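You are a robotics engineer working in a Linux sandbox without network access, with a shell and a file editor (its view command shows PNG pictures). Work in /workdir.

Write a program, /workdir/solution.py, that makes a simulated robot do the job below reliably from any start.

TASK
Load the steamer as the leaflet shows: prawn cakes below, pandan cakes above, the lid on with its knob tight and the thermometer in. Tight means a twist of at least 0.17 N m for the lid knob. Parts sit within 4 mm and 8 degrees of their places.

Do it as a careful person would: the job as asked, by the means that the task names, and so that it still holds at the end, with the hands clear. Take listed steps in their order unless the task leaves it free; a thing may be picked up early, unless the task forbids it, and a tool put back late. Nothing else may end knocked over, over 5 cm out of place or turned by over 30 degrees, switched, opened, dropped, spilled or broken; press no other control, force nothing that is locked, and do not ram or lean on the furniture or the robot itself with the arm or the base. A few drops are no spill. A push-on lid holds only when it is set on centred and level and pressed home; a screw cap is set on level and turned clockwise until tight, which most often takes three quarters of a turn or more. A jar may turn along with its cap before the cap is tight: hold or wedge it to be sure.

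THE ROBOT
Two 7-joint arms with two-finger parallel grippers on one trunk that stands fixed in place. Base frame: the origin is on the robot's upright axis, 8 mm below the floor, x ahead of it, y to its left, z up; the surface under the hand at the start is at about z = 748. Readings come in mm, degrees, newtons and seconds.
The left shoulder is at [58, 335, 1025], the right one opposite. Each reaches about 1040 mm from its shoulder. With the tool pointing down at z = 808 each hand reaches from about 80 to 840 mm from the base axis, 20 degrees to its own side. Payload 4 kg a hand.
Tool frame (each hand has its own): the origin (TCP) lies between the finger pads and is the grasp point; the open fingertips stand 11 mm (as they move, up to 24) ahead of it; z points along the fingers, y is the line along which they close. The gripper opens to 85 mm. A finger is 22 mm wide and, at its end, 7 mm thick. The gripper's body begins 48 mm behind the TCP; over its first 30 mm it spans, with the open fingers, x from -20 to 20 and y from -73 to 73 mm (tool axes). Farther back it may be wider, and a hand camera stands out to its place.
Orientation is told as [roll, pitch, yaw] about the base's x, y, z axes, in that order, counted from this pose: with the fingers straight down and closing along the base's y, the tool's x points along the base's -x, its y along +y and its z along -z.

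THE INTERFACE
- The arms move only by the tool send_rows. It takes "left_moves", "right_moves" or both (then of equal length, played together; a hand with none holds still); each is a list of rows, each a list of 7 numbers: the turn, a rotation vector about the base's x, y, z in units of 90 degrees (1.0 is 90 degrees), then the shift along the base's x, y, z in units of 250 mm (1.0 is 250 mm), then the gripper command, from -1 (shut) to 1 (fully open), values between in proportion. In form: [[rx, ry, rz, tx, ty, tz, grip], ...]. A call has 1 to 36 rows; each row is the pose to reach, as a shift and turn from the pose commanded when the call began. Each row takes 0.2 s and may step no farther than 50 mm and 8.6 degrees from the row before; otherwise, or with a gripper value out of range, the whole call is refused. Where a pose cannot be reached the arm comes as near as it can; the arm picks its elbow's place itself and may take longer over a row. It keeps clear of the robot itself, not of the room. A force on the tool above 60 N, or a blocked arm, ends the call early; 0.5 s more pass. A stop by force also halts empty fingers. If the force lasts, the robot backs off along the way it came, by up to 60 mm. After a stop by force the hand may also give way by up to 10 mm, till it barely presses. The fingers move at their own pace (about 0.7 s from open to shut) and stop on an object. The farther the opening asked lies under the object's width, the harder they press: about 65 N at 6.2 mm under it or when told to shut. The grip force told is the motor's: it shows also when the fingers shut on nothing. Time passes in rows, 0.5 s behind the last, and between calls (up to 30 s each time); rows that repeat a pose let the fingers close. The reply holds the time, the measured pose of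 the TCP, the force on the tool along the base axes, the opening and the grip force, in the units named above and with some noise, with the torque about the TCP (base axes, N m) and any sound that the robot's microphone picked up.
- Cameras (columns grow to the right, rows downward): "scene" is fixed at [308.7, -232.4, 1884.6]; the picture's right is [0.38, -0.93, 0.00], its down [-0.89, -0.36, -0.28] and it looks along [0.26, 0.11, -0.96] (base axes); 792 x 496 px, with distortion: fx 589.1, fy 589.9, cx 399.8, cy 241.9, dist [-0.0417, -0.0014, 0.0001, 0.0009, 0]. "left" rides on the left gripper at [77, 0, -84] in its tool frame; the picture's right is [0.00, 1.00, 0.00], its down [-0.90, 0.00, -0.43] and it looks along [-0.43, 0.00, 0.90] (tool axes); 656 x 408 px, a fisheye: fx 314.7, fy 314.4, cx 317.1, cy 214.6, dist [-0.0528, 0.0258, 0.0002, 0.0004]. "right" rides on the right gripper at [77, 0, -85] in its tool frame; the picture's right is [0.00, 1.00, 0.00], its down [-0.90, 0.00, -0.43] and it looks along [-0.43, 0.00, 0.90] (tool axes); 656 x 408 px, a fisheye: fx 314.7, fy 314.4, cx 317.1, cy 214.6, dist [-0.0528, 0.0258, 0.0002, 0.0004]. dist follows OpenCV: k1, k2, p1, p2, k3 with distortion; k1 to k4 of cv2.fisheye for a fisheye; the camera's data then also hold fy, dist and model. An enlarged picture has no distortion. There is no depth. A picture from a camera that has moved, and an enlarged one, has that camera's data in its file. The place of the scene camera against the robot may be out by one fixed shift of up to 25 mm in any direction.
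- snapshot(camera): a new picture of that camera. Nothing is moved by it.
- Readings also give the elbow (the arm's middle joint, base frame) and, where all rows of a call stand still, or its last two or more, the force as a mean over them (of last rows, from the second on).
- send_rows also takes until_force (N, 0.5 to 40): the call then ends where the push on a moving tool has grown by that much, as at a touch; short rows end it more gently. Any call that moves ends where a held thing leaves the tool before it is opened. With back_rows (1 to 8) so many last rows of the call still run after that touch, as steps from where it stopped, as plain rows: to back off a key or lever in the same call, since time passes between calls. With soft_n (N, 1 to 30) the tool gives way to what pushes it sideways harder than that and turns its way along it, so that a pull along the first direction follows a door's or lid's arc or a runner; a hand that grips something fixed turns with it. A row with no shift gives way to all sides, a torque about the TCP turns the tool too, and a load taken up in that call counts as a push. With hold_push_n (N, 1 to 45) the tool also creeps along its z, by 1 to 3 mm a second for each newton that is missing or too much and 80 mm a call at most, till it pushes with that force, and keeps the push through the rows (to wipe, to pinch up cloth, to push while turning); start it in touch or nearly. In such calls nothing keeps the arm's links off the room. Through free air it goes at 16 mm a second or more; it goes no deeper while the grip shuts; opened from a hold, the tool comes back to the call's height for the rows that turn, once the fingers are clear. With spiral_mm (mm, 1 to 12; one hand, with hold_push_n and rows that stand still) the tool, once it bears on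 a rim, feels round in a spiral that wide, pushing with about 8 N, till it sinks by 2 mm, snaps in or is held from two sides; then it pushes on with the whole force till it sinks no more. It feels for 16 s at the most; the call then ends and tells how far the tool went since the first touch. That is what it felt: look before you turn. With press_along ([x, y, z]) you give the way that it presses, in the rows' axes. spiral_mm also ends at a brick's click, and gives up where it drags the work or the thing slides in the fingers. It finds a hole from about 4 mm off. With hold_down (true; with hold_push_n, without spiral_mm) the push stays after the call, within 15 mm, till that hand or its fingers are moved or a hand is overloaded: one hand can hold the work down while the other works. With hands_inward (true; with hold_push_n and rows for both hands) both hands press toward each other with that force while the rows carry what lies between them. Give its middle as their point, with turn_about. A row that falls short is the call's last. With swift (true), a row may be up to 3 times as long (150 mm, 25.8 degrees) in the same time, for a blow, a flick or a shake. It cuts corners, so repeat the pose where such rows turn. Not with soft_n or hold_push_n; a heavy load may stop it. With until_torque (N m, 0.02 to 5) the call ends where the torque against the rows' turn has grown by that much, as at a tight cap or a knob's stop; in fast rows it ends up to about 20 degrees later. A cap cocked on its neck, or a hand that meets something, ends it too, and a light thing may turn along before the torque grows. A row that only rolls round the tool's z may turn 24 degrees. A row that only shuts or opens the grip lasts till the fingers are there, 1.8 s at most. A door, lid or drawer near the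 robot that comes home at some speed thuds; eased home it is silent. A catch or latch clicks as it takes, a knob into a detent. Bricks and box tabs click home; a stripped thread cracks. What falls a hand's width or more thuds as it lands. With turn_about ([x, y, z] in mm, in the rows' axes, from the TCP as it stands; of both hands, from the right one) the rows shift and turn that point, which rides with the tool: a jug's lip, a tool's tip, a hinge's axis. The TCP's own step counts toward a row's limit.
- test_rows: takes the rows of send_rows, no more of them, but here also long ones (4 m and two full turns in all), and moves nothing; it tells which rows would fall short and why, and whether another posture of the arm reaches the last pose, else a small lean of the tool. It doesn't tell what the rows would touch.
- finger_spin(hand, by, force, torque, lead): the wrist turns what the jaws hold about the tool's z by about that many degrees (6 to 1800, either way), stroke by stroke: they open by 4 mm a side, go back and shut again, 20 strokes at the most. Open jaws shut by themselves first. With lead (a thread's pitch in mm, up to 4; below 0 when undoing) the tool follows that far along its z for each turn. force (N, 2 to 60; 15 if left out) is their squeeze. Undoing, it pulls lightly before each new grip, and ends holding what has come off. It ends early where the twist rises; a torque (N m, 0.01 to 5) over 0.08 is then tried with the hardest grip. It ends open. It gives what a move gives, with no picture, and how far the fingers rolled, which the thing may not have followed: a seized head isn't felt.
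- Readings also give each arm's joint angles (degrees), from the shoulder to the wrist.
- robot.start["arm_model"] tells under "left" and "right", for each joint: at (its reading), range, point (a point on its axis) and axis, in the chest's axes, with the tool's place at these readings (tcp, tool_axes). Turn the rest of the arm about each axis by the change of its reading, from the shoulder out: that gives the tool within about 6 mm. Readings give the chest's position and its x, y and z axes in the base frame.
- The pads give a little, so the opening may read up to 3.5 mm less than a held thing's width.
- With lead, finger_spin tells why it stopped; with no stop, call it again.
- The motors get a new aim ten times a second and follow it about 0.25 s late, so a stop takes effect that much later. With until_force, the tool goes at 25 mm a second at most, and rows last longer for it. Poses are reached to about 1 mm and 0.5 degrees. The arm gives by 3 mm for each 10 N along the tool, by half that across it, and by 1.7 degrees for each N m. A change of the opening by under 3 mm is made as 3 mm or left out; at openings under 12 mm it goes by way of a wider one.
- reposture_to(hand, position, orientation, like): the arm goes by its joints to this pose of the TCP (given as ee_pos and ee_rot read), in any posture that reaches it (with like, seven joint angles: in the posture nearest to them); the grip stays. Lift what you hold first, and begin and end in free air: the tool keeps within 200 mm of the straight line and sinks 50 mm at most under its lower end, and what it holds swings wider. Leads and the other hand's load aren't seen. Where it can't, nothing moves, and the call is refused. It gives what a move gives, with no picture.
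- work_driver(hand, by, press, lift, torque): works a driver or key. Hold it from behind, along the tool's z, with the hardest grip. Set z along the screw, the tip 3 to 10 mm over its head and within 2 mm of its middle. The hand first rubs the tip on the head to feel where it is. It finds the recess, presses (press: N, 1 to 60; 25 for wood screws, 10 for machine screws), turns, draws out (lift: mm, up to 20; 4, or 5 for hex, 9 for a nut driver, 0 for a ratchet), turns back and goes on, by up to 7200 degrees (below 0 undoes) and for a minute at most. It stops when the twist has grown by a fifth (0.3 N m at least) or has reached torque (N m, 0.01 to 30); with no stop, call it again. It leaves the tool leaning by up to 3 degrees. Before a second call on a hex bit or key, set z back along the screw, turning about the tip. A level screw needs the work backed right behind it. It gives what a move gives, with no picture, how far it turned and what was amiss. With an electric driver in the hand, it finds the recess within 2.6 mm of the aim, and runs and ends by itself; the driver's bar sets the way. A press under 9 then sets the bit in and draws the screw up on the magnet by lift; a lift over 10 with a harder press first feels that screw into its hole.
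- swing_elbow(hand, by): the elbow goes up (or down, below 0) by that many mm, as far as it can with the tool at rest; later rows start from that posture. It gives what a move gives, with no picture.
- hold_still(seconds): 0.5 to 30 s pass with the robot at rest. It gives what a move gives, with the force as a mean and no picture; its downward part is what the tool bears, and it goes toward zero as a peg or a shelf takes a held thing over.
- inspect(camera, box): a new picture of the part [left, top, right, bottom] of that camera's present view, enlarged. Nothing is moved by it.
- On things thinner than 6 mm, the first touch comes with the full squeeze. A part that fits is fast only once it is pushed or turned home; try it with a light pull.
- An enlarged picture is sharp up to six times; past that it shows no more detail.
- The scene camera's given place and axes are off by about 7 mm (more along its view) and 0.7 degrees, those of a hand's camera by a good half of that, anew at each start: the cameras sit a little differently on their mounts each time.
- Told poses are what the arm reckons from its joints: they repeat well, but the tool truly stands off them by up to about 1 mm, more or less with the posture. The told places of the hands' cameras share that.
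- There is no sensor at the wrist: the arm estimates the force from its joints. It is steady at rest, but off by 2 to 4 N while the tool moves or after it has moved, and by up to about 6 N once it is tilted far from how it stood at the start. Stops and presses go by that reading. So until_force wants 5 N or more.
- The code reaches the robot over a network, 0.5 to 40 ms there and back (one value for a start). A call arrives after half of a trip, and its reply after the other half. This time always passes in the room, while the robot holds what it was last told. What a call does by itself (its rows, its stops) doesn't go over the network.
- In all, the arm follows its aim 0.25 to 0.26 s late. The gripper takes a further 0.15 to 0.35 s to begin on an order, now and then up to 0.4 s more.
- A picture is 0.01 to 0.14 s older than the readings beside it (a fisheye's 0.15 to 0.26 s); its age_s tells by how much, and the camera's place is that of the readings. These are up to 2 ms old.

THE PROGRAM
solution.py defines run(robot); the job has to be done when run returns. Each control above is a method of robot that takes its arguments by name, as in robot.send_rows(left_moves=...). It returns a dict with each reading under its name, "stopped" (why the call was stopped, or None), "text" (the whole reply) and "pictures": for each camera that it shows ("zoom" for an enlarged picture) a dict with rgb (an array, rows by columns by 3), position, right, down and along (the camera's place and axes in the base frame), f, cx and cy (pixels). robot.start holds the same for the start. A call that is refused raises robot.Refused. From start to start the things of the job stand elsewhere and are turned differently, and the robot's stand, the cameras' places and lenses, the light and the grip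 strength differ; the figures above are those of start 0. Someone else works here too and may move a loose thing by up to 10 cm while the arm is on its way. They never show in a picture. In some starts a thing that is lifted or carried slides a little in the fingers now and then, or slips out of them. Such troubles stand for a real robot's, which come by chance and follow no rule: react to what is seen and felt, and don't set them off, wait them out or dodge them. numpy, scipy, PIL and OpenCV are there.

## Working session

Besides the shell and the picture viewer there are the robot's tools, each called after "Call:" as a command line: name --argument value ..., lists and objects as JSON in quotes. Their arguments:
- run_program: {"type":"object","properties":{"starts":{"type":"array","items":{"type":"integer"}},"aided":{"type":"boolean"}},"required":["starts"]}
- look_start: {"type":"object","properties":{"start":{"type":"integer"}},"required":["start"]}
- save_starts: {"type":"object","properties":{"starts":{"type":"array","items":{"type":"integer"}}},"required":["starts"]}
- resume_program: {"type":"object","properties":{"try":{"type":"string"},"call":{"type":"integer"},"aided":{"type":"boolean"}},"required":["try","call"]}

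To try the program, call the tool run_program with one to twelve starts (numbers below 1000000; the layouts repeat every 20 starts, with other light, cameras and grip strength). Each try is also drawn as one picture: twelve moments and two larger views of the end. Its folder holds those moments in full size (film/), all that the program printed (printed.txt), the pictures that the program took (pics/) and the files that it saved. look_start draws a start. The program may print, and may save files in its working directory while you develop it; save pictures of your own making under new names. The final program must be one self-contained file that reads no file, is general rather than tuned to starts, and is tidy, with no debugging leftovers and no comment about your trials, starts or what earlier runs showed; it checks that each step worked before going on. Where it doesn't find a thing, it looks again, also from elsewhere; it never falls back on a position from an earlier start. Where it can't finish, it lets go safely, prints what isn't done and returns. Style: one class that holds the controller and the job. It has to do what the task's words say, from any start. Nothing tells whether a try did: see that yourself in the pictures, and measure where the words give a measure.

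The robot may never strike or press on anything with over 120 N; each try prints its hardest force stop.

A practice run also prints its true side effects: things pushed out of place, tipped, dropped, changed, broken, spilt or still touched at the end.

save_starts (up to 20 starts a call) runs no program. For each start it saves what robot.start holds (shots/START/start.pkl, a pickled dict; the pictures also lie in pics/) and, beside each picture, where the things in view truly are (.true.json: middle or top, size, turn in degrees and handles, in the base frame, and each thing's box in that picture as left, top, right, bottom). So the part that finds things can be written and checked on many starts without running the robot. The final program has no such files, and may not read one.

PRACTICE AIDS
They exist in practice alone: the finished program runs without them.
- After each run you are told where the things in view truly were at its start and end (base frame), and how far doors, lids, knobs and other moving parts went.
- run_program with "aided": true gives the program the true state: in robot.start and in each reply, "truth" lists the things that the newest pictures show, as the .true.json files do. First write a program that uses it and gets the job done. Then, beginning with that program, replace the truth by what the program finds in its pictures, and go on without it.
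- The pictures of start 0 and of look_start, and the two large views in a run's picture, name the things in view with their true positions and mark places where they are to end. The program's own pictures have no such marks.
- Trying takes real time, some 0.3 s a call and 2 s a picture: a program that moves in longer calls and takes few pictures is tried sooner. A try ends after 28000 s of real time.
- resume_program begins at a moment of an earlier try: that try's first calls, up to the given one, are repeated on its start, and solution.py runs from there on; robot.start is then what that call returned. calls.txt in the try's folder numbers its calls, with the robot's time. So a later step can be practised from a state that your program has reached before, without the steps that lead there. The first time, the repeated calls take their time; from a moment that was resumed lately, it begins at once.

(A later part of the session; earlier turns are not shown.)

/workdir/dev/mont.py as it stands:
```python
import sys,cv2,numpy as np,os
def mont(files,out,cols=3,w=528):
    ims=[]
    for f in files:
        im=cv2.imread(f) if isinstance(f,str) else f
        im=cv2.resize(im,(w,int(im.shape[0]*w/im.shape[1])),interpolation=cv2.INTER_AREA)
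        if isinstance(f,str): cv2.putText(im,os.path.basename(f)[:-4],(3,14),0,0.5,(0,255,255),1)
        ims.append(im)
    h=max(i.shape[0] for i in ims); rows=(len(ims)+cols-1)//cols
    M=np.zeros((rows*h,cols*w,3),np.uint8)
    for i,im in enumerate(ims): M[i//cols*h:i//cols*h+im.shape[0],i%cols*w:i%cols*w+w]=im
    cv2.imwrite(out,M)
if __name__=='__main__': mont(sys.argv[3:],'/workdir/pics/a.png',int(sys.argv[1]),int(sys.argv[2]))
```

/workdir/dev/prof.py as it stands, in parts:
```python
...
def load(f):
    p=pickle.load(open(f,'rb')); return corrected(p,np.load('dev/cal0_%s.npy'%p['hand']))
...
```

View /workdir/pics/a.png

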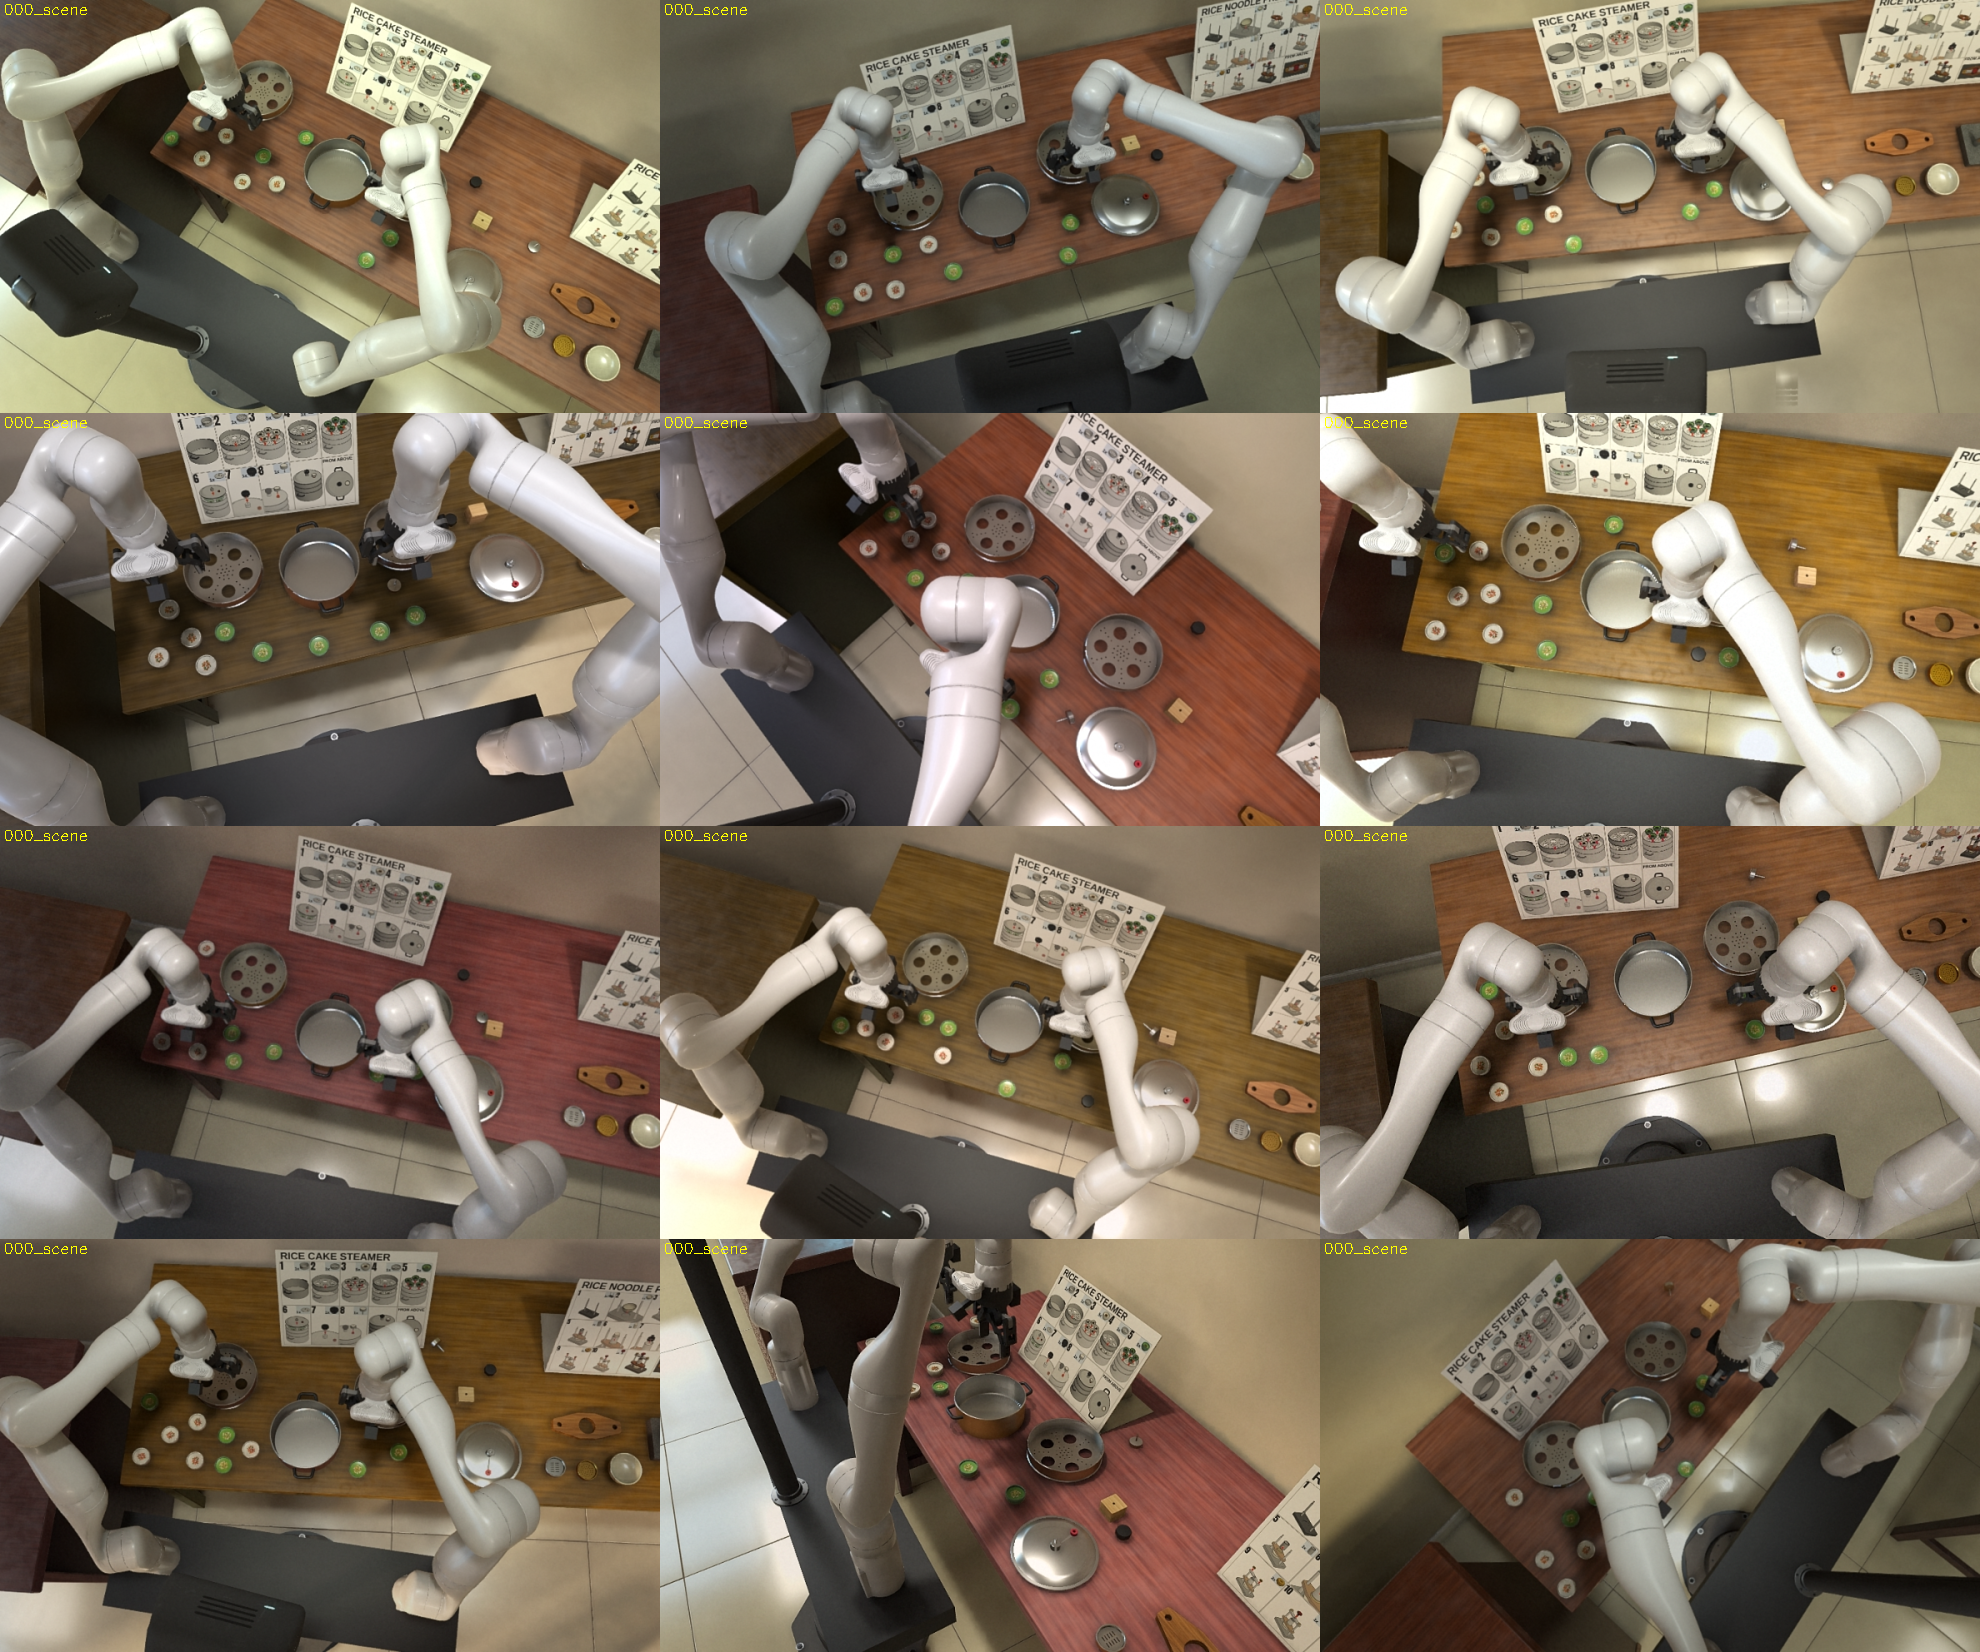

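```bash
cd /workdir && python3 - <<'E'
import pickle,numpy as np
s=pickle.load(open('shots/0/start.pkl','rb'))
for h in('left','right'):
    m=s['arm_model'][h]
    print(h,m)
print(s['text'])
for i in range(20):
    s=pickle.load(open(f'shots/{i}/start.pkl','rb'))
    p=s['pictures']['left']
    print(i,s['left_ee_pos'],s['left_ee_rot'],s['right_ee_pos'],s['left_joint angles'],s['right_joint angles'],s['chest position'],p['rgb'].shape,round(p['f']),round(p['cx']),round(p['cy']))
E
head -5 runs/012_start4/calls.txt | cut -c1-300
```

```text
left {'at': [-19.02, 24.7, -47.93, 81.75, 18.24, 81.49, 151.09], 'range': [[-175.0, 175.0], [-126.0, 126.0], [-175.0, 175.0], [2.0, 145.0], [-175.0, 175.0], [-117.0, 117.0], [-175.0, 175.0]], 'point': [[60.0, 330.0, -128.4], [58.3, 335.1, 0.0], [139.3, 369.7, 191.1], [219.7, 392.9, 384.3], [397.5, 287.7, 355.6], [489.1, 236.9, 340.1], [489.1, 236.5, 172.6]], 'axis': [[0.0, 0.0, -1.0], [-0.3258, 0.9454, 0.0], [0.395, 0.1361, 0.9085], [0.4193, 0.8532, -0.3101], [0.8656, -0.4787, -0.1468], [0.4839, 0.8751, -0.0005], [0.0008, -0.001, -1.0]], 'slides': [False, False, False, False, False, False, False], 'tcp': [489.2, 236.4, 30.6], 'tool_axes': [[-1.0, 0.0005, -0.0008], [0.0005, 1.0, -0.001], [0.0008, -0.001, -1.0]]}
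right {'at': [-8.63, 28.41, -41.84, 79.2, 18.82, 79.45, 146.79], 'range': [[-175.0, 175.0], [-126.0, 126.0], [-175.0, 175.0], [2.0, 145.0], [-175.0, 175.0], [-117.0, 117.0], [-175.0, 175.0]], 'point': [[60.0, -330.0, -128.4], [59.2, -335.3, 0.0], [157.2, -356.6, 185.0], [253.2, -366.4, 372.1], [421.7, -249.0, 335.9], [508.7, -191.9, 316.5], [508.6, -191.7, 149.1]], 'axis': [[0.0, 0.0, 1.0], [0.15, 0.9887, 0.0], [-0.4703, 0.0713, -0.8796], [-0.4684, 0.8246, 0.3173], [-0.8228, -0.5379, 0.1833], [-0.5471, 0.837, 0.0002], [0.0002, -0.0001, 1.0]], 'slides': [False, False, False, False, False, False, False], 'tcp': [508.6, -191.7, 7.0], 'tool_axes': [[-1.0, 0.0008, 0.0002], [0.0008, 1.0, 0.0001], [-0.0002, 0.0001, -1.0]]}
time_s: 0.0
left_ee_pos: [489.2, 236.2, 1055.4]
left_ee_rot: [-0.1, 0.0, 0.0]
left_contact_force: [0.0, 0.0, 0.0]
left_moment: [0.0, 0.0, 0.0]
left_opening: 85.1
left_gripper_force: 0.0
left_joint angles: [-19.0, 24.7, -47.9, 81.8, 18.2, 81.5, 151.1]
left_elbow: [219.8, 392.9, 1408.9]
right_ee_pos: [508.8, -191.7, 1031.6]
right_ee_rot: [0.0, 0.0, 0.0]
right_contact_force: [0.0, 0.0, 0.0]
right_moment: [0.0, 0.0, 0.0]
right_opening: 85.1
right_gripper_force: 0.0
right_joint angles: [-8.6, 28.4, -41.8, 79.2, 18.8, 79.4, 146.8]
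right_elbow: [253.1, -366.0, 1396.9]
chest position: [0.1, -0.0, 1024.8]
chest axes: [[1.0, 0.0, 0.0], [0.0, 1.0, 0.0], [0.0, 0.0, 1.0]]
0 [489.2, 236.2, 1055.4] [-0.1, 0.0, 0.0] [508.8, -191.7, 1031.6] [-19.0, 24.7, -47.9, 81.8, 18.2, 81.5, 151.1] [-8.6, 28.4, -41.8, 79.2, 18.8, 79.4, 146.8] [0.1, -0.0, 1024.8] (408, 656, 3) 315 317 215
1 [442.6, 123.7, 1088.7] [0.0, 0.0, -0.1] [458.5, -292.3, 1046.9] [8.7, 19.2, -28.4, 77.8, 9.0, 85.3, 143.5] [-43.7, 35.9, -84.3, 89.7, 35.7, 86.9, 138.4] [0.0, 0.1, 1024.7] (408, 656, 3) 315 317 215
2 [517.5, 166.5, 1008.2] [0.0, 0.0, 0.1] [477.0, -260.8, 998.4] [-4.6, 31.5, -40.9, 78.9, 20.5, 77.1, 143.3] [-35.0, 37.2, -74.9, 92.3, 36.4, 78.9, 135.8] [-0.0, -0.1, 1024.7] (408, 656, 3) 315 317 215
3 [420.6, 186.3, 1090.4] [-0.1, 0.0, 0.0] [429.1, -166.0, 1081.8] [-6.3, 13.3, -35.7, 85.8, 7.7, 83.4, 150.4] [-5.7, 16.7, -40.1, 84.3, 10.8, 82.9, 145.3] [0.1, -0.0, 1024.8] (408, 656, 3) 315 317 215
4 [484.0, 247.2, 1067.7] [-0.1, -0.1, 0.0] [434.1, -151.6, 1070.1] [-31.4, 33.7, -74.7, 80.9, 32.4, 89.1, 139.1] [-2.9, 18.5, -39.4, 84.2, 11.8, 81.5, 143.1] [-0.1, -0.1, 1024.8] (408, 656, 3) 315 317 215
5 [488.2, 334.2, 1030.7] [0.0, 0.0, 0.0] [373.6, -39.2, 1080.3] [-45.2, 40.2, -82.2, 86.9, 39.8, 87.4, 143.1] [37.5, 16.3, -7.0, 81.0, 1.9, 82.8, 135.8] [-0.1, 0.1, 1024.8] (408, 656, 3) 315 317 215
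6 [497.3, 339.0, 1057.3] [0.0, 0.0, 0.0] [443.0, -123.1, 1036.4] [-44.2, 46.4, -92.6, 81.3, 46.9, 97.8, 138.7] [8.0, 20.9, -29.2, 85.5, 10.3, 76.5, 142.1] [-0.1, 0.0, 1024.7] (408, 656, 3) 315 317 215
7 [472.5, 268.3, 1048.0] [0.0, 0.0, 0.0] [432.5, -157.1, 1076.4] [-33.8, 28.2, -66.3, 86.6, 25.9, 82.0, 146.5] [-4.0, 17.8, -39.7, 84.0, 11.4, 82.3, 144.0] [-0.1, -0.1, 1024.7] (408, 656, 3) 315 317 215
8 [428.4, 165.3, 1055.7] [0.0, 0.1, -0.1] [480.7, -253.6, 1045.2] [-1.5, 16.4, -33.9, 88.4, 9.2, 78.1, 146.8] [-23.7, 24.2, -50.8, 85.3, 18.9, 79.4, 151.9] [-0.1, -0.2, 1024.7] (408, 656, 3) 315 317 215
9 [524.1, 142.4, 1016.4] [0.0, 0.0, 0.1] [477.3, -259.1, 1052.5] [1.3, 32.0, -36.0, 74.6, 18.5, 79.1, 143.4] [-32.8, 30.5, -69.4, 84.8, 28.5, 84.3, 143.3] [-0.1, -0.0, 1024.9] (408, 656, 3) 315 317 215
10 [494.9, 224.6, 1013.8] [0.0, 0.0, 0.0] [431.6, -158.9, 1087.7] [-18.7, 28.7, -50.7, 85.8, 22.5, 76.2, 146.0] [-4.4, 17.3, -40.1, 82.5, 11.2, 84.1, 144.5] [-0.1, -0.0, 1024.9] (408, 656, 3) 315 317 215
11 [484.3, 246.3, 1008.7] [0.0, -0.1, 0.0] [443.9, -120.5, 1079.7] [-27.9, 31.1, -62.0, 89.3, 28.0, 76.5, 142.6] [9.2, 19.7, -28.2, 78.7, 9.2, 83.9, 142.9] [-0.0, -0.0, 1024.8] (408, 656, 3) 315 317 215
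12 [435.3, 147.9, 1053.9] [0.0, 0.0, 0.0] [426.2, -173.4, 1068.4] [-2.3, 19.4, -39.3, 86.2, 12.4, 78.8, 142.2] [-15.4, 19.3, -53.2, 87.2, 15.5, 81.3, 141.3] [-0.0, -0.1, 1024.8] (408, 656, 3) 315 317 215
13 [521.7, 347.9, 1026.6] [0.0, 0.0, 0.0] [445.3, -115.2, 1050.9] [-40.9, 39.5, -72.6, 81.0, 37.5, 86.1, 150.0] [6.4, 21.8, -33.4, 82.4, 12.0, 79.4, 139.9] [-0.1, 0.2, 1024.7] (408, 656, 3) 315 317 215
14 [424.6, 339.5, 1062.8] [0.0, 0.0, 0.1] [535.2, -92.8, 997.3] [119.7, -41.5, 76.0, 96.4, 40.1, 94.3, 135.4] [11.1, 35.4, -28.6, 70.4, 16.4, 78.1, 141.6] [0.0, -0.1, 1024.8] (408, 656, 3) 315 317 215
15 [499.9, 212.3, 1034.3] [-0.1, 0.1, 0.1] [518.5, -163.6, 1041.9] [-19.9, 31.6, -58.6, 81.4, 26.8, 81.8, 141.4] [-4.4, 30.8, -42.3, 73.9, 20.4, 82.8, 143.6] [-0.0, 0.0, 1024.7] (408, 656, 3) 315 317 215
16 [483.0, 250.4, 1018.1] [0.0, -0.2, 0.1] [499.5, -215.2, 1025.8] [-22.9, 25.5, -49.9, 88.8, 20.0, 74.9, 150.4] [-21.8, 33.2, -62.0, 82.9, 29.4, 81.2, 139.3] [-0.1, -0.1, 1024.8] (408, 656, 3) 315 317 215
17 [489.5, 235.4, 994.1] [0.0, 0.1, 0.0] [438.4, -138.9, 1078.6] [-23.3, 30.9, -56.3, 89.6, 26.4, 73.9, 143.3] [-0.6, 19.6, -39.3, 81.2, 12.3, 83.5, 141.6] [-0.2, -0.0, 1024.7] (408, 656, 3) 315 317 215
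18 [519.3, 162.5, 1009.1] [-0.1, -0.1, 0.0] [405.2, -217.8, 1102.6] [-5.8, 32.7, -44.2, 78.3, 22.6, 77.9, 141.5] [-35.9, 18.8, -73.3, 87.3, 18.0, 87.2, 142.6] [0.2, -0.1, 1024.8] (408, 656, 3) 315 317 215
19 [523.6, 145.7, 1007.7] [-0.1, 0.0, 0.0] [475.7, -352.7, 1038.2] [1.1, 31.9, -35.2, 76.3, 18.1, 77.3, 143.9] [41.2, 23.4, 64.8, 91.1, -21.4, 79.2, -154.0] [-0.0, -0.1, 1024.6] (408, 656, 3) 315 317 215
1 3.0 s send_rows
2 5.9 s send_rows
3 8.8 s send_rows
4 11.8 s send_rows
5 14.0 s send_rows
```

```bash
cd /workdir && cat > dev/core.py <<'E'
import pickle, time
import numpy as np, cv2
from scipy.spatial.transform import Rotation
np.set_printoptions(precision=1,suppress=True,linewidth=220)
X,Y,Z=np.eye(3)
SIDE={'left':1,'right':-1}
def norm(v): return np.linalg.norm(v,axis=-1)
def unit(v): return v/(np.linalg.norm(v,axis=-1,keepdims=True)+1e-12)
def turn(v): return Rotation.from_rotvec(np.asarray(v,float),degrees=True).as_matrix()
def turn_of(R): return Rotation.from_matrix(R).as_rotvec(degrees=True)
def toward(a):
    a=np.radians(a); return np.stack([np.cos(a),np.sin(a),0*a],-1)
def bearing(v): return np.degrees(np.arctan2(v[...,1],v[...,0]))
def wrap(a,period=360): return (a+period/2)%period-period/2
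def tool(heading,lean=0,side=0): return turn(lean*toward(side+90))@turn(Z*heading)@np.diag([1.,-1,-1])
def split(R):
    swing=unit(np.cross(Z,-R[:,2]))*np.degrees(np.arccos(np.clip(-R[2,2],-1,1)))
    return swing,bearing(turn(-swing)@R[:,0])
def project(pic,P):
    d=np.asarray(P,float)-pic['position']
    x,y,z=d@pic['right'],d@pic['down'],d@pic['along']
    if pic.get('model')=='fisheye':
        r=np.hypot(x,y)+1e-9; t=np.arctan2(r,z); k=pic['dist']
        s=t*(1+k[0]*t**2+k[1]*t**4+k[2]*t**6+k[3]*t**8)/r
    else: s=1/np.maximum(z,1)
    return np.stack([pic['cx']+pic['f']*x*s,pic['cy']+pic.get('fy',pic['f'])*y*s],-1)
class C:
    def __init__(s,robot):
        s.robot=robot; s.r=robot.start; s.truth=robot.start.get('truth'); s.t0=time.time(); s.cam={}; s.cmd={}; s.w={}; s.head={}; s.log=open('joints.txt','w'); s.all={}
        for h in SIDE:
            s.cmd[h]=s.pose(h); s.w[h]=s.r[h+'_opening'] if s.r[h+'_gripper_force']<5 else 0
            guess=s.natural(h,s.cmd[h][0])-SIDE[h]*s.r[h+'_joint angles'][6]
            s.head[h]=guess+wrap(split(s.cmd[h][1])[1]-guess)
            if h in s.r['pictures']:
                pic=s.r['pictures'][h]; p,R=s.pose(h)
                s.cam[h]=dict(pic,position=R.T@(pic['position']-p),**{k:R.T@pic[k] for k in('right','down','along')})
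            else: s.cam[h]=dict(position=np.array([77,0,-84.]),right=np.array([0,1.,0]),down=np.array([-.902,0,-.431]),along=np.array([-.431,0,.902]),f=314.7,cx=317,cy=215,dist=[-.05,.025,0,0],model='fisheye')
    def natural(s,h,p): return bearing(p-[58,335*SIDE[h],0])
    def pose(s,h): return np.array(s.r[h+'_ee_pos'],float),Rotation.from_euler('xyz',s.r[h+'_ee_rot'],degrees=True).as_matrix()@np.diag([-1.,1,-1])
    def take(s,r,h,tag=''):
        s.r=r; s.truth=r.get('truth',s.truth)
        ex=[l for l in r['text'].split('\n') if not l.startswith(('left_','right_','chest','time_s','left joints','right joints'))]
        p,R=s.pose(h)
        print('%4.0f %5.1f'%(time.time()-s.t0,r['time_s']),h[0],tag,p,'err',p-s.cmd[h][0],'%.1f'%norm(turn_of(R@s.cmd[h][1].T)),'F',r[h+'_contact_force'],'M',r[h+'_moment'],'o',r[h+'_opening'],r[h+'_gripper_force'],'j',np.round(r[h+'_joint angles']).astype(int),r['stopped'] or '',ex or '')
        print(SIDE[h],*p,*R.ravel(),*r[h+'_joint angles'],*r[h+'_elbow'],file=s.log,flush=True)
        return r
    def play(s,h,poses,tag='',**kw):
        while poses:
            p0,R0=s.cmd[h]; n=0; rows=[]
            for p,R in poses[:36]:
                rv=turn_of(R@R0.T)
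                if norm(rv)>170: break
                rows.append([float(x) for x in(*rv/90,*(p-p0)/250,np.clip(s.w[h]/42.5-1,-1,1))])
            r=s.robot.send_rows(**{h+'_moves':rows},**kw); s.cmd[h]=poses[len(rows)-1]; poses=poses[len(rows):]
            s.take(r,h,tag)
            if r['stopped']:
                d=unit(s.cmd[h][0]-p0); s.cmd[h]=(p0+d*((s.pose(h)[0]-p0)@d),s.cmd[h][1]) if 'until_force' in kw else s.pose(h); break
        return r
    def go(s,h,p=None,R=None,w=None,d=None,step=40,astep=8,hold=0,**kw):
        p0,R0=s.cmd[h]
        p=p0+(0 if d is None else d) if p is None else np.asarray(p,float); R=R0 if R is None else R
        if w is not None: s.w[h]=w
        s0,h0=split(R0); s1,h1=split(R); h0=s.head[h]+wrap(h0-s.head[h]); nat=s.natural(h,p); h1=nat+wrap(h1-nat) if R is not R0 else h0
        n=int(max(1,np.ceil(norm(p-p0)/step),np.ceil((norm(s1-s0)+abs(h1-h0))/astep))); s.head[h]=h1
        poses=[(p0+(p-p0)*t,turn(s0+(s1-s0)*t)@tool(h0+(h1-h0)*t)) for t in np.arange(1,n+1)/n]
        return s.play(h,poses+poses[-1:]*hold,**kw)
    def view(s,h):
        p,R=s.pose(h); c=s.cam[h]
        return dict(c,position=p+R@c['position'],**{k:R@c[k] for k in('right','down','along')})
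    def save(s,pic,name,h=None):
        cv2.imwrite(name+'.png',pic['rgb'][...,::-1]); pickle.dump(dict(pic,poses={k:s.pose(k) for k in SIDE},opening={k:s.r[k+'_opening'] for k in SIDE},hand=h,truth=s.truth),open(name+'.pkl','wb'))
        for t in s.truth or []: s.all[t['name']]=t
        return pic
    def snap(s,h,name):
        r=s.robot.snapshot(camera=h); s.truth=r.get('truth',s.truth); return s.save(r['pictures'][h],name,h)
    def zoom(s,h,P,rad,name):
        v=s.view(h); u=project(v,P); k=v['f']*rad/norm(np.asarray(P)-v['position']); W,H=656,408
        box=[int(max(0,u[0]-k)),int(max(0,u[1]-k)),int(min(W,u[0]+k)),int(min(H,u[1]+k))]
        try: r=s.robot.inspect(camera=h,box=box)
        except s.robot.Refused as e: print('refused',name,box,e); return
        s.truth=r.get('truth',s.truth)
        return s.save(r['pictures']['zoom'],name,h)
    def aim(s,h,P,R,dist,off=0,**kw):
        c=s.cam[h]; a=turn(Y*-off)@c['along']
        return s.go(h,P-R@(c['position']+a*dist),R,hold=1,**kw)
    def T(s,name,near=None):
        L=[t for t in s.truth if name in t['name']]
        if near is not None: L.sort(key=lambda t:np.linalg.norm(np.array(t['centre'][:len(near)])-near))
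        return L
    def show(s,name):
        for t in s.T(name): print('   TRUE',t['name'],t['centre'],t['yaw'],t['tilt'],t['foot_top_z'])
E
cat > dev/e7.py <<'E'
def run(robot):
    b=C(robot); h='right'; o='left'; z0=736.3
    def sh(): b.show('therm')
    b.go(h,d=Z*6); b.go(h,w=48); b.go(h,d=Z*80); b.cmd[h]=b.pose(h)
    c=np.array([496,-205,z0]); R=tool(17,35,197); p=c+Z*29-R@[0,0,16]
    b.go(h,p+Z*220,R,w=24); b.go(h,p+Z*50,R); b.go(h,p,R,step=10); b.go(h,w=0); sh(); b.go(h,d=Z*100); sh(); P,R=b.pose(h); b.zoom(h,P+R@[0,0,20],45,'a')
    dial=R.T@(c+Z*6-p); stem=R.T@Z
    H=np.array([480,-250,z0+230]); az=75; RL=tool(az,40,az); s=RL[:,2]
    RR=tool(az+180,145-40,az+180); print(RR@stem,s)
    b.go(h,H-RR@dial,RR); sh()
    pl=H-RL@[0,0,16]
    b.go(o,pl-s*60+Z*80,RL,w=55); b.go(o,pl-s*60,hold=1); b.zoom(o,H,45,'b'); b.zoom(h,H,45,'c'); sh(); print(H+s*15)
    b.go(o,pl,step=10,hold=1); b.snap('scene','d'); b.snap(o,'e'); sh(); b.go(o,w=28); sh(); b.go(h,w=30); sh(); b.go(h,d=-RR[:,2]*60,step=15,hold=1); sh()
    b.zoom(o,H,35,'f'); b.zoom(h,H+s*15,40,'g')
    b.go(h,[430,-420,z0+300],tool(0))
    l=b.all['steamer lid']; g=np.array([*l['centre'][:2],842.3+31.5])+56*toward(l['yaw']); print(l,g)
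    R=tool(l['yaw']); p=g+Z*36-R@[0,0,16]; b.go(o,p+Z*50,R); sh(); b.go(o,p+Z*4,hold=2); sh(); b.zoom(o,g+Z*15,45,'h')
    for i in range(6):
        b.go(o,d=-Z*6,step=2,until_force=15); sh()
    b.zoom(o,g,45,'i')
    b.go(o,d=-Z*5,step=2); sh(); b.go(o,d=-Z*5,step=2); sh()
    b.go(o,w=48); sh(); b.go(o,d=Z*60); b.go(o,g+Z*60,w=14); b.zoom(o,g+Z*10,40,'j'); b.go(o,d=-Z*30,step=2,until_force=6); sh()
    for i in range(3):
        b.go(o,d=-Z*5,step=3); sh()
    b.go(o,d=Z*80); sh(); b.zoom(o,g+Z*10,50,'k'); b.show('lid')
E
cat dev/core.py dev/e7.py > solution.py
```

```text
(no output)
```

Call:
resume_program --try "runs/010_start4" --call 248 --aided true

```text
start 4: the program ran to its end; ended at 490 s after 45 calls; force stops 0; side effects: none; picture: runs/013_start4/film.png
truly, at the start (base frame, mm): steamer pot middle [565.0, -29.0, 774.0], turned -85.0 degrees; steamer tier middle [619.0, 203.0, 759.0], turned -89.0 degrees; prawn rice cake middle [545.0, 348.0, 749.0], turned 143.0 degrees; prawn rice cake middle [389.0, 277.0, 749.0], turned 83.0 degrees; prawn rice cake middle [431.0, 384.0, 749.0], turned 76.0 degrees; prawn rice cake middle [462.0, 304.0, 749.0], turned -83.0 degrees; prawn rice cake middle [662.0, 376.0, 749.0], turned 111.0 degrees; steamer tier middle [626.0, -254.0, 759.0], turned -87.0 degrees; pandan rice cake middle [392.0, 143.0, 749.0], turned -56.0 degrees; pandan rice cake middle [379.0, 11.0, 749.0], turned 103.0 degrees; pandan rice cake middle [460.0, 223.0, 749.0], turned -88.0 degrees; pandan rice cake middle [384.0, -138.0, 749.0], turned 106.0 degrees; pandan rice cake middle [405.0, -233.0, 749.0], turned -103.0 degrees; steamer lid middle [485.0, -501.0, 762.0], turned 176.0 degrees; thermometer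 middle [496.0, -205.0, 757.0], turned -65.0 degrees; lid knob middle [643.0, -396.0, 748.0], turned -69.0 degrees
truly, at the end (base frame, mm): steamer pot middle [565.0, -29.0, 774.0], turned -85.0 degrees; steamer tier middle [629.0, 159.0, 759.0], turned -89.0 degrees; prawn rice cake middle [673.0, 129.0, 757.0], turned 76.0 degrees; prawn rice cake middle [670.0, 190.0, 757.0], turned 111.0 degrees; steamer tier middle [567.0, -30.0, 827.0], turned -87.0 degrees; steamer lid middle [567.0, -31.0, 868.0], turned -26.0 degrees; thermometer middle [617.0, -56.0, 868.0], turned 53.0 degrees; lid knob middle [567.0, -31.0, 894.0], turned -3.0 degrees; steamer leaflet middle [855.0, 29.0, 869.0], turned -94.0 degrees; thermometer rest middle [644.0, -465.0, 758.0], turned -89.0 degrees; slotted steel die middle [455.0, -719.0, 746.0], turned -89.0 degrees
hermometer rest [644.0, -465.0, 758.0] -89.0 90 [736.0, 780.0]
  77 480.3 l  [616.1 -55.6 900.7] err [ 0.8 -1.1 16.9] 0.5 F [-1.3, -0.3, 0.5] M [0.06, -0.24, 0.12] o 47.5 0.1 j [ 30  60 -17  36  15  85 -14]  
   TRUE thermometer [617.0, -56.0, 868.0] 53.0 0 [847.0, 889.0]
   TRUE thermometer rest [644.0, -465.0, 758.0] -89.0 90 [736.0, 780.0]
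  77 481.2 l  [615.1 -55.6 944.1] err [-0.2 -1.1  0.3] 0.2 F [-0.7, -0.8, -1.8] M [0.05, -0.17, 0.05] o 47.5 0.0 j [ 31  60 -16  27  14  93 -13]  
  78 482.4 l  [615.1 -54.6 934.3] err [-0.2 -0.1  0.5] 0.2 F [-2.1, -1.8, -0.1] M [0.21, -0.38, 0.03] o 13.7 0.0 j [ 31  60 -16  30  14  91 -13]  
  84 485.9 l  [615.4 -54.7 913.7] err [ 0.1 -0.2  9.9] 0.2 F [-1.9, -1.7, 1.4] M [0.2, -0.26, 0.08] o 13.7 0.0 j [ 30  60 -16  34  14  87 -14] stopped in row 14 (left hand): the force on the tool changed by as much as was asked; the commanded pose now lies on the row's line, as far along as the tool got ["stopped in row 14 (left hand): the force on the tool changed by as much as was asked; the commanded pose now lies on the row's line, as far along as the tool got"]
   TRUE thermometer [616.0, -55.0, 868.0] 53.0 0 [847.0, 889.0]
   TRUE thermometer rest [644.0, -465.0, 758.0] -89.0 90 [736.0, 780.0]
  88 486.8 l  [615.6 -55.  913.7] err [ 0.3 -0.5  5. ] 0.4 F [-2.7, -1.4, 6.8] M [0.28, -0.19, 0.09] o 13.7 0.1 j [ 30  60 -16  34  14  87 -14]  
   TRUE thermometer [617.0, -56.0, 868.0] 53.0 0 [847.0, 889.0]
   TRUE thermometer rest [644.0, -465.0, 758.0] -89.0 90 [736.0, 780.0]
  92 487.8 l  [616.2 -55.2 913.6] err [ 0.9 -0.7  9.9] 0.5 F [-2.4, -0.5, 12.8] M [0.27, -0.12, 0.07] o 13.7 0.0 j [ 30  60 -16  34  14  86 -14]  
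   TRUE thermometer [617.0, -56.0, 868.0] 53.0 0 [847.0, 890.0]
   TRUE thermometer rest [644.0, -465.0, 758.0] -89.0 90 [736.0, 780.0]
  96 488.7 l  [616.5 -55.5 913.6] err [ 1.2 -1.  14.9] 0.7 F [-3.7, 1.1, 18.7] M [0.23, -0.04, 0.06] o 13.7 0.1 j [ 30  60 -16  34  14  86 -14]  
   TRUE thermometer [618.0, -56.0, 868.0] 53.0 0 [847.0, 889.0]
   TRUE thermometer rest [644.0, -465.0, 758.0] -89.0 90 [736.0, 780.0]
  99 489.6 l  [615.3 -55.1 978.5] err [-0.  -0.6 -0.2] 0.3 F [0.0, -0.1, -0.3] M [0.03, 0.08, 0.18] o 13.7 0.0 j [ 32  61 -16  20  14 100 -12]  
   TRUE thermometer [617.0, -56.0, 868.0] 53.0 0 [847.0, 889.0]
   TRUE thermometer rest [644.0, -465.0, 758.0] -89.0 90 [736.0, 780.0]
   TRUE steamer lid [567.0, -31.0, 868.0] -26.0 0 [842.0, 894.0]
   TRUE lid knob [567.0, -31.0, 894.0] -3.0 0 [883.0, 906.0]
```

```bash
cd /workdir && grep -v 'rest' runs/013_start4/printed.txt | cut -c1-190 | head -80; R=runs/013_start4; python3 dev/mont.py 4 480 $R/{a,b,c,d,e,f,g,h,i,j,k}.png
```

```text
   2 424.2 r  [565.4 -28.7 913.2] err [-0.5  0.  -6. ] 0.2 F [-1.6, 0.2, 2.1] M [0.05, -0.53, 0.15] o 34.3 87.2 j [  44   46   29   66  -21   73 -131]  
   6 425.5 r  [565.  -29.  912.6] err [-0.9 -0.3 -6.6] 0.2 F [-1.9, -0.5, 0.5] M [0.16, -0.25, 0.06] o 48.0 0.0 j [  44   46   29   67  -21   73 -131]  
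   6 426.4 r  [564.9 -28.7 992.7] err [-1.   0.  -6.5] 0.2 F [-2.0, -2.5, -1.4] M [0.46, -0.44, 0.01] o 48.0 0.1 j [  44   42   30   57  -20   84 -133]  
   9 431.2 r  [ 487.5 -208.3  998.9] err [ 0.3 -0.6  0.5] 0.5 F [-2.3, -0.2, 2.8] M [0.11, 0.09, -0.01] o 24.0 0.1 j [ 21   2   6 126  -4  17   6]  
  10 432.7 r  [ 487.5 -207.8  828.3] err [ 0.3 -0.1 -0.1] 0.3 F [-2.3, -1.8, 1.3] M [0.17, -0.3, 0.24] o 24.0 0.0 j [  4  31 -14 139 -13 -25  16]  
  11 434.3 r  [ 487.  -208.   778.4] err [-0.2 -0.3 -0. ] 0.2 F [-1.6, -0.2, 2.7] M [0.19, -0.04, 0.04] o 24.0 0.1 j [  4  42 -14 140 -10 -37  15]  
  12 435.6 r  [ 486.9 -208.   778.3] err [-0.3 -0.3 -0.1] 0.2 F [-1.6, -0.2, 2.7] M [0.18, -0.04, 0.04] o 4.1 88.5 j [  4  42 -14 140 -10 -37  15]  
   TRUE thermometer [496.0, -205.0, 758.0] -65.0 180 [736.0, 779.0]
  13 437.5 r  [ 487.6 -207.8  877.4] err [ 0.4 -0.1 -1. ] 0.2 F [-0.7, -1.5, 1.2] M [0.23, -0.08, 0.16] o 4.1 88.8 j [  5  21 -12 137 -14 -13  17]  
   TRUE thermometer [497.0, -205.0, 857.0] -64.0 180 [836.0, 878.0]
[-0.2 -0.6 -0.8] [-0.2 -0.6 -0.8]
  21 444.2 r  [ 472.2 -279.3  944.8] err [-0.1 -0.1  0.3] 0.2 F [0.7, -1.4, 2.5] M [-0.17, 0.16, 0.14] o 4.1 88.9 j [-75  97 -64 106 -26  54 -46]  
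   TRUE thermometer [478.0, -260.0, 955.0] 158.0 40 [926.0, 984.0]
  25 448.5 l  [ 493.  -202.1 1105.3] err [0.4 0.7 0.8] 0.1 F [-1.9, -2.1, -0.5] M [0.21, -0.13, 0.21] o 54.0 0.0 j [  28   42  -18   48  -25   74 -111]  
  27 450.4 l  [ 493.5 -203.4 1025.4] err [ 0.9 -0.6  0.9] 0.1 F [0.3, -2.2, -0.3] M [0.17, 0.06, 0.04] o 54.0 0.1 j [  27   44  -19   60  -26   63 -104]  
   TRUE thermometer [478.0, -260.0, 955.0] 157.0 40 [926.0, 984.0]
[ 477.5 -259.3  954.8]
  31 452.5 l  [ 482.2 -240.5  979. ] err [-0.5 -0.4  0.4] 0.1 F [-0.9, -2.4, 0.7] M [0.26, -0.04, 0.21] o 54.0 0.0 j [  30   48  -18   60  -26   57 -104]  
   TRUE thermometer [478.0, -260.0, 955.0] 157.0 40 [926.0, 984.0]
  35 454.4 l  [ 482.9 -240.4  979.8] err [ 0.2 -0.3  1.2] 0.2 F [-0.5, -2.2, 0.8] M [0.22, -0.06, 0.16] o 33.1 52.6 j [  30   48  -18   60  -26   57 -104]  
   TRUE thermometer [478.0, -260.0, 955.0] 157.0 40 [926.0, 984.0]
  36 455.8 r  [ 472.  -279.3  944.7] err [-0.3 -0.1  0.2] 0.4 F [0.7, -1.7, 3.8] M [-0.34, 0.05, 0.1] o 30.0 0.0 j [-75  97 -64 107 -26  54 -46]  
   TRUE thermometer [477.0, -260.0, 955.0] 157.0 40 [926.0, 984.0]
  37 457.3 r  [ 457.  -335.4  929.1] err [-0.3 -0.2  0.1] 0.4 F [-0.5, -0.6, 4.9] M [-0.41, 0.06, -0.07] o 30.0 0.0 j [-80  96 -61 101 -23  64 -49]  
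   TRUE thermometer [478.0, -260.0, 955.0] 157.0 40 [926.0, 984.0]
  45 463.4 r  [ 429.8 -420.3 1036.6] err [-0.2 -0.3  0.3] 0.4 F [-4.1, 1.2, 0.0] M [-0.06, -0.7, 0.11] o 30.0 0.0 j [-65  30 -80  94  30  81 -18]  
{'name': 'steamer lid', 'centre': [565.0, -30.0, 868.0], 'size': [192.0, 192.0, 52.0], 'yaw': -26.0, 'tilt': 0, 'foot_top_z': [842.0, 894.0]} [615.3 -54.5 873.8]
  50 467.7 l  [615.2 -54.9 976.6] err [-0.1 -0.4  0.8] 0.3 F [-2.7, -1.9, 0.1] M [0.34, -0.45, -0.03] o 33.1 52.9 j [ 33  62 -14  18  13 101 -11]  
   TRUE thermometer [616.0, -55.0, 944.0] 53.0 0 [923.0, 966.0]
  51 469.1 l  [615.3 -54.6 930.4] err [-0.  -0.1  0.6] 0.3 F [-0.8, -1.5, 1.7] M [0.21, -0.09, 0.07] o 33.1 52.7 j [ 31  60 -14  30  12  91 -12]  
   TRUE thermometer [616.0, -55.0, 898.0] 53.0 0 [877.0, 919.0]
  53 470.3 l  [615.3 -54.7 924.2] err [-0.  -0.2  0.4] 0.3 F [-0.5, -2.3, 0.0] M [0.32, -0.02, 0.14] o 33.1 53.4 j [ 31  60 -14  31  12  90 -13]  
   TRUE thermometer [616.0, -55.0, 892.0] 53.0 0 [871.0, 913.0]
  55 471.4 l  [615.3 -55.  918.3] err [-0.  -0.5  0.5] 0.4 F [-2.0, -1.3, 0.2] M [0.06, -0.31, 0.18] o 33.1 53.0 j [ 31  61 -17  32  15  89 -14]  
   TRUE thermometer [615.0, -55.0, 886.0] 53.0 0 [865.0, 907.0]
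  56 472.5 l  [615.8 -55.  912.1] err [ 0.5 -0.5  0.3] 0.3 F [-1.3, -1.6, 0.9] M [0.14, -0.19, 0.12] o 33.1 52.7 j [ 30  61 -17  32  15  88 -14]  
   TRUE thermometer [616.0, -55.0, 880.0] 53.0 0 [859.0, 901.0]
  58 473.7 l  [615.9 -55.  905.9] err [ 0.6 -0.5  0.1] 0.4 F [-1.0, -1.0, 1.3] M [0.06, -0.26, 0.19] o 33.1 52.8 j [ 30  61 -17  33  15  87 -14]  
   TRUE thermometer [616.0, -55.0, 874.0] 53.0 0 [853.0, 895.0]
  59 474.8 l  [615.6 -55.3 900.6] err [ 0.3 -0.8  0.8] 0.3 F [-1.3, -0.2, 1.0] M [-0.03, -0.26, 0.16] o 33.1 52.4 j [ 30  61 -17  34  15  86 -14]  
   TRUE thermometer [616.0, -55.0, 869.0] 53.0 0 [847.0, 890.0]
  62 475.9 l  [615.9 -55.4 900.7] err [ 0.6 -0.9  6.9] 0.2 F [-1.4, 0.6, 7.1] M [0.0, -0.35, 0.15] o 33.1 52.8 j [ 30  61 -17  35  15  86 -14]  
   TRUE thermometer [617.0, -55.0, 869.0] 53.0 0 [847.0, 890.0]
  68 477.1 l  [615.8 -55.4 900.7] err [ 0.5 -0.9 11.9] 0.3 F [-3.2, 1.7, 13.8] M [0.02, -0.24, 0.15] o 33.1 52.6 j [ 30  61 -17  35  15  85 -14]  
   TRUE thermometer [617.0, -55.0, 869.0] 53.0 0 [847.0, 890.0]
  73 478.3 l  [616.1 -55.6 900.7] err [ 0.8 -1.1 16.9] 0.5 F [-3.9, 1.8, 19.5] M [0.13, -0.11, 0.15] o 33.1 52.9 j [ 30  60 -17  35  15  85 -14]  
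   TRUE thermometer [617.0, -56.0, 869.0] 53.0 1 [847.0, 890.0]
  77 480.3 l  [616.1 -55.6 900.7] err [ 0.8 -1.1 16.9] 0.5 F [-1.3, -0.3, 0.5] M [0.06, -0.24, 0.12] o 47.5 0.1 j [ 30  60 -17  36  15  85 -14]  
   TRUE thermometer [617.0, -56.0, 868.0] 53.0 0 [847.0, 889.0]
  77 481.2 l  [615.1 -55.6 944.1] err [-0.2 -1.1  0.3] 0.2 F [-0.7, -0.8, -1.8] M [0.05, -0.17, 0.05] o 47.5 0.0 j [ 31  60 -16  27  14  93 -13]  
  78 482.4 l  [615.1 -54.6 934.3] err [-0.2 -0.1  0.5] 0.2 F [-2.1, -1.8, -0.1] M [0.21, -0.38, 0.03] o 13.7 0.0 j [ 31  60 -16  30  14  91 -13]  
  84 485.9 l  [615.4 -54.7 913.7] err [ 0.1 -0.2  9.9] 0.2 F [-1.9, -1.7, 1.4] M [0.2, -0.26, 0.08] o 13.7 0.0 j [ 30  60 -16  34  14  87 -14] stopped in row 14 (left hand): the force on the
   TRUE thermometer [616.0, -55.0, 868.0] 53.0 0 [847.0, 889.0]
  88 486.8 l  [615.6 -55.  913.7] err [ 0.3 -0.5  5. ] 0.4 F [-2.7, -1.4, 6.8] M [0.28, -0.19, 0.09] o 13.7 0.1 j [ 30  60 -16  34  14  87 -14]  
   TRUE thermometer [617.0, -56.0, 868.0] 53.0 0 [847.0, 889.0]
  92 487.8 l  [616.2 -55.2 913.6] err [ 0.9 -0.7  9.9] 0.5 F [-2.4, -0.5, 12.8] M [0.27, -0.12, 0.07] o 13.7 0.0 j [ 30  60 -16  34  14  86 -14]  
   TRUE thermometer [617.0, -56.0, 868.0] 53.0 0 [847.0, 890.0]
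  96 488.7 l  [616.5 -55.5 913.6] err [ 1.2 -1.  14.9] 0.7 F [-3.7, 1.1, 18.7] M [0.23, -0.04, 0.06] o 13.7 0.1 j [ 30  60 -16  34  14  86 -14]  
   TRUE thermometer [618.0, -56.0, 868.0] 53.0 0 [847.0, 889.0]
  99 489.6 l  [615.3 -55.1 978.5] err [-0.  -0.6 -0.2] 0.3 F [0.0, -0.1, -0.3] M [0.03, 0.08, 0.18] o 13.7 0.0 j [ 32  61 -16  20  14 100 -12]  
   TRUE thermometer [617.0, -56.0, 868.0] 53.0 0 [847.0, 889.0]
   TRUE steamer lid [567.0, -31.0, 868.0] -26.0 0 [842.0, 894.0]
   TRUE lid knob [567.0, -31.0, 894.0] -3.0 0 [883.0, 906.0]
```

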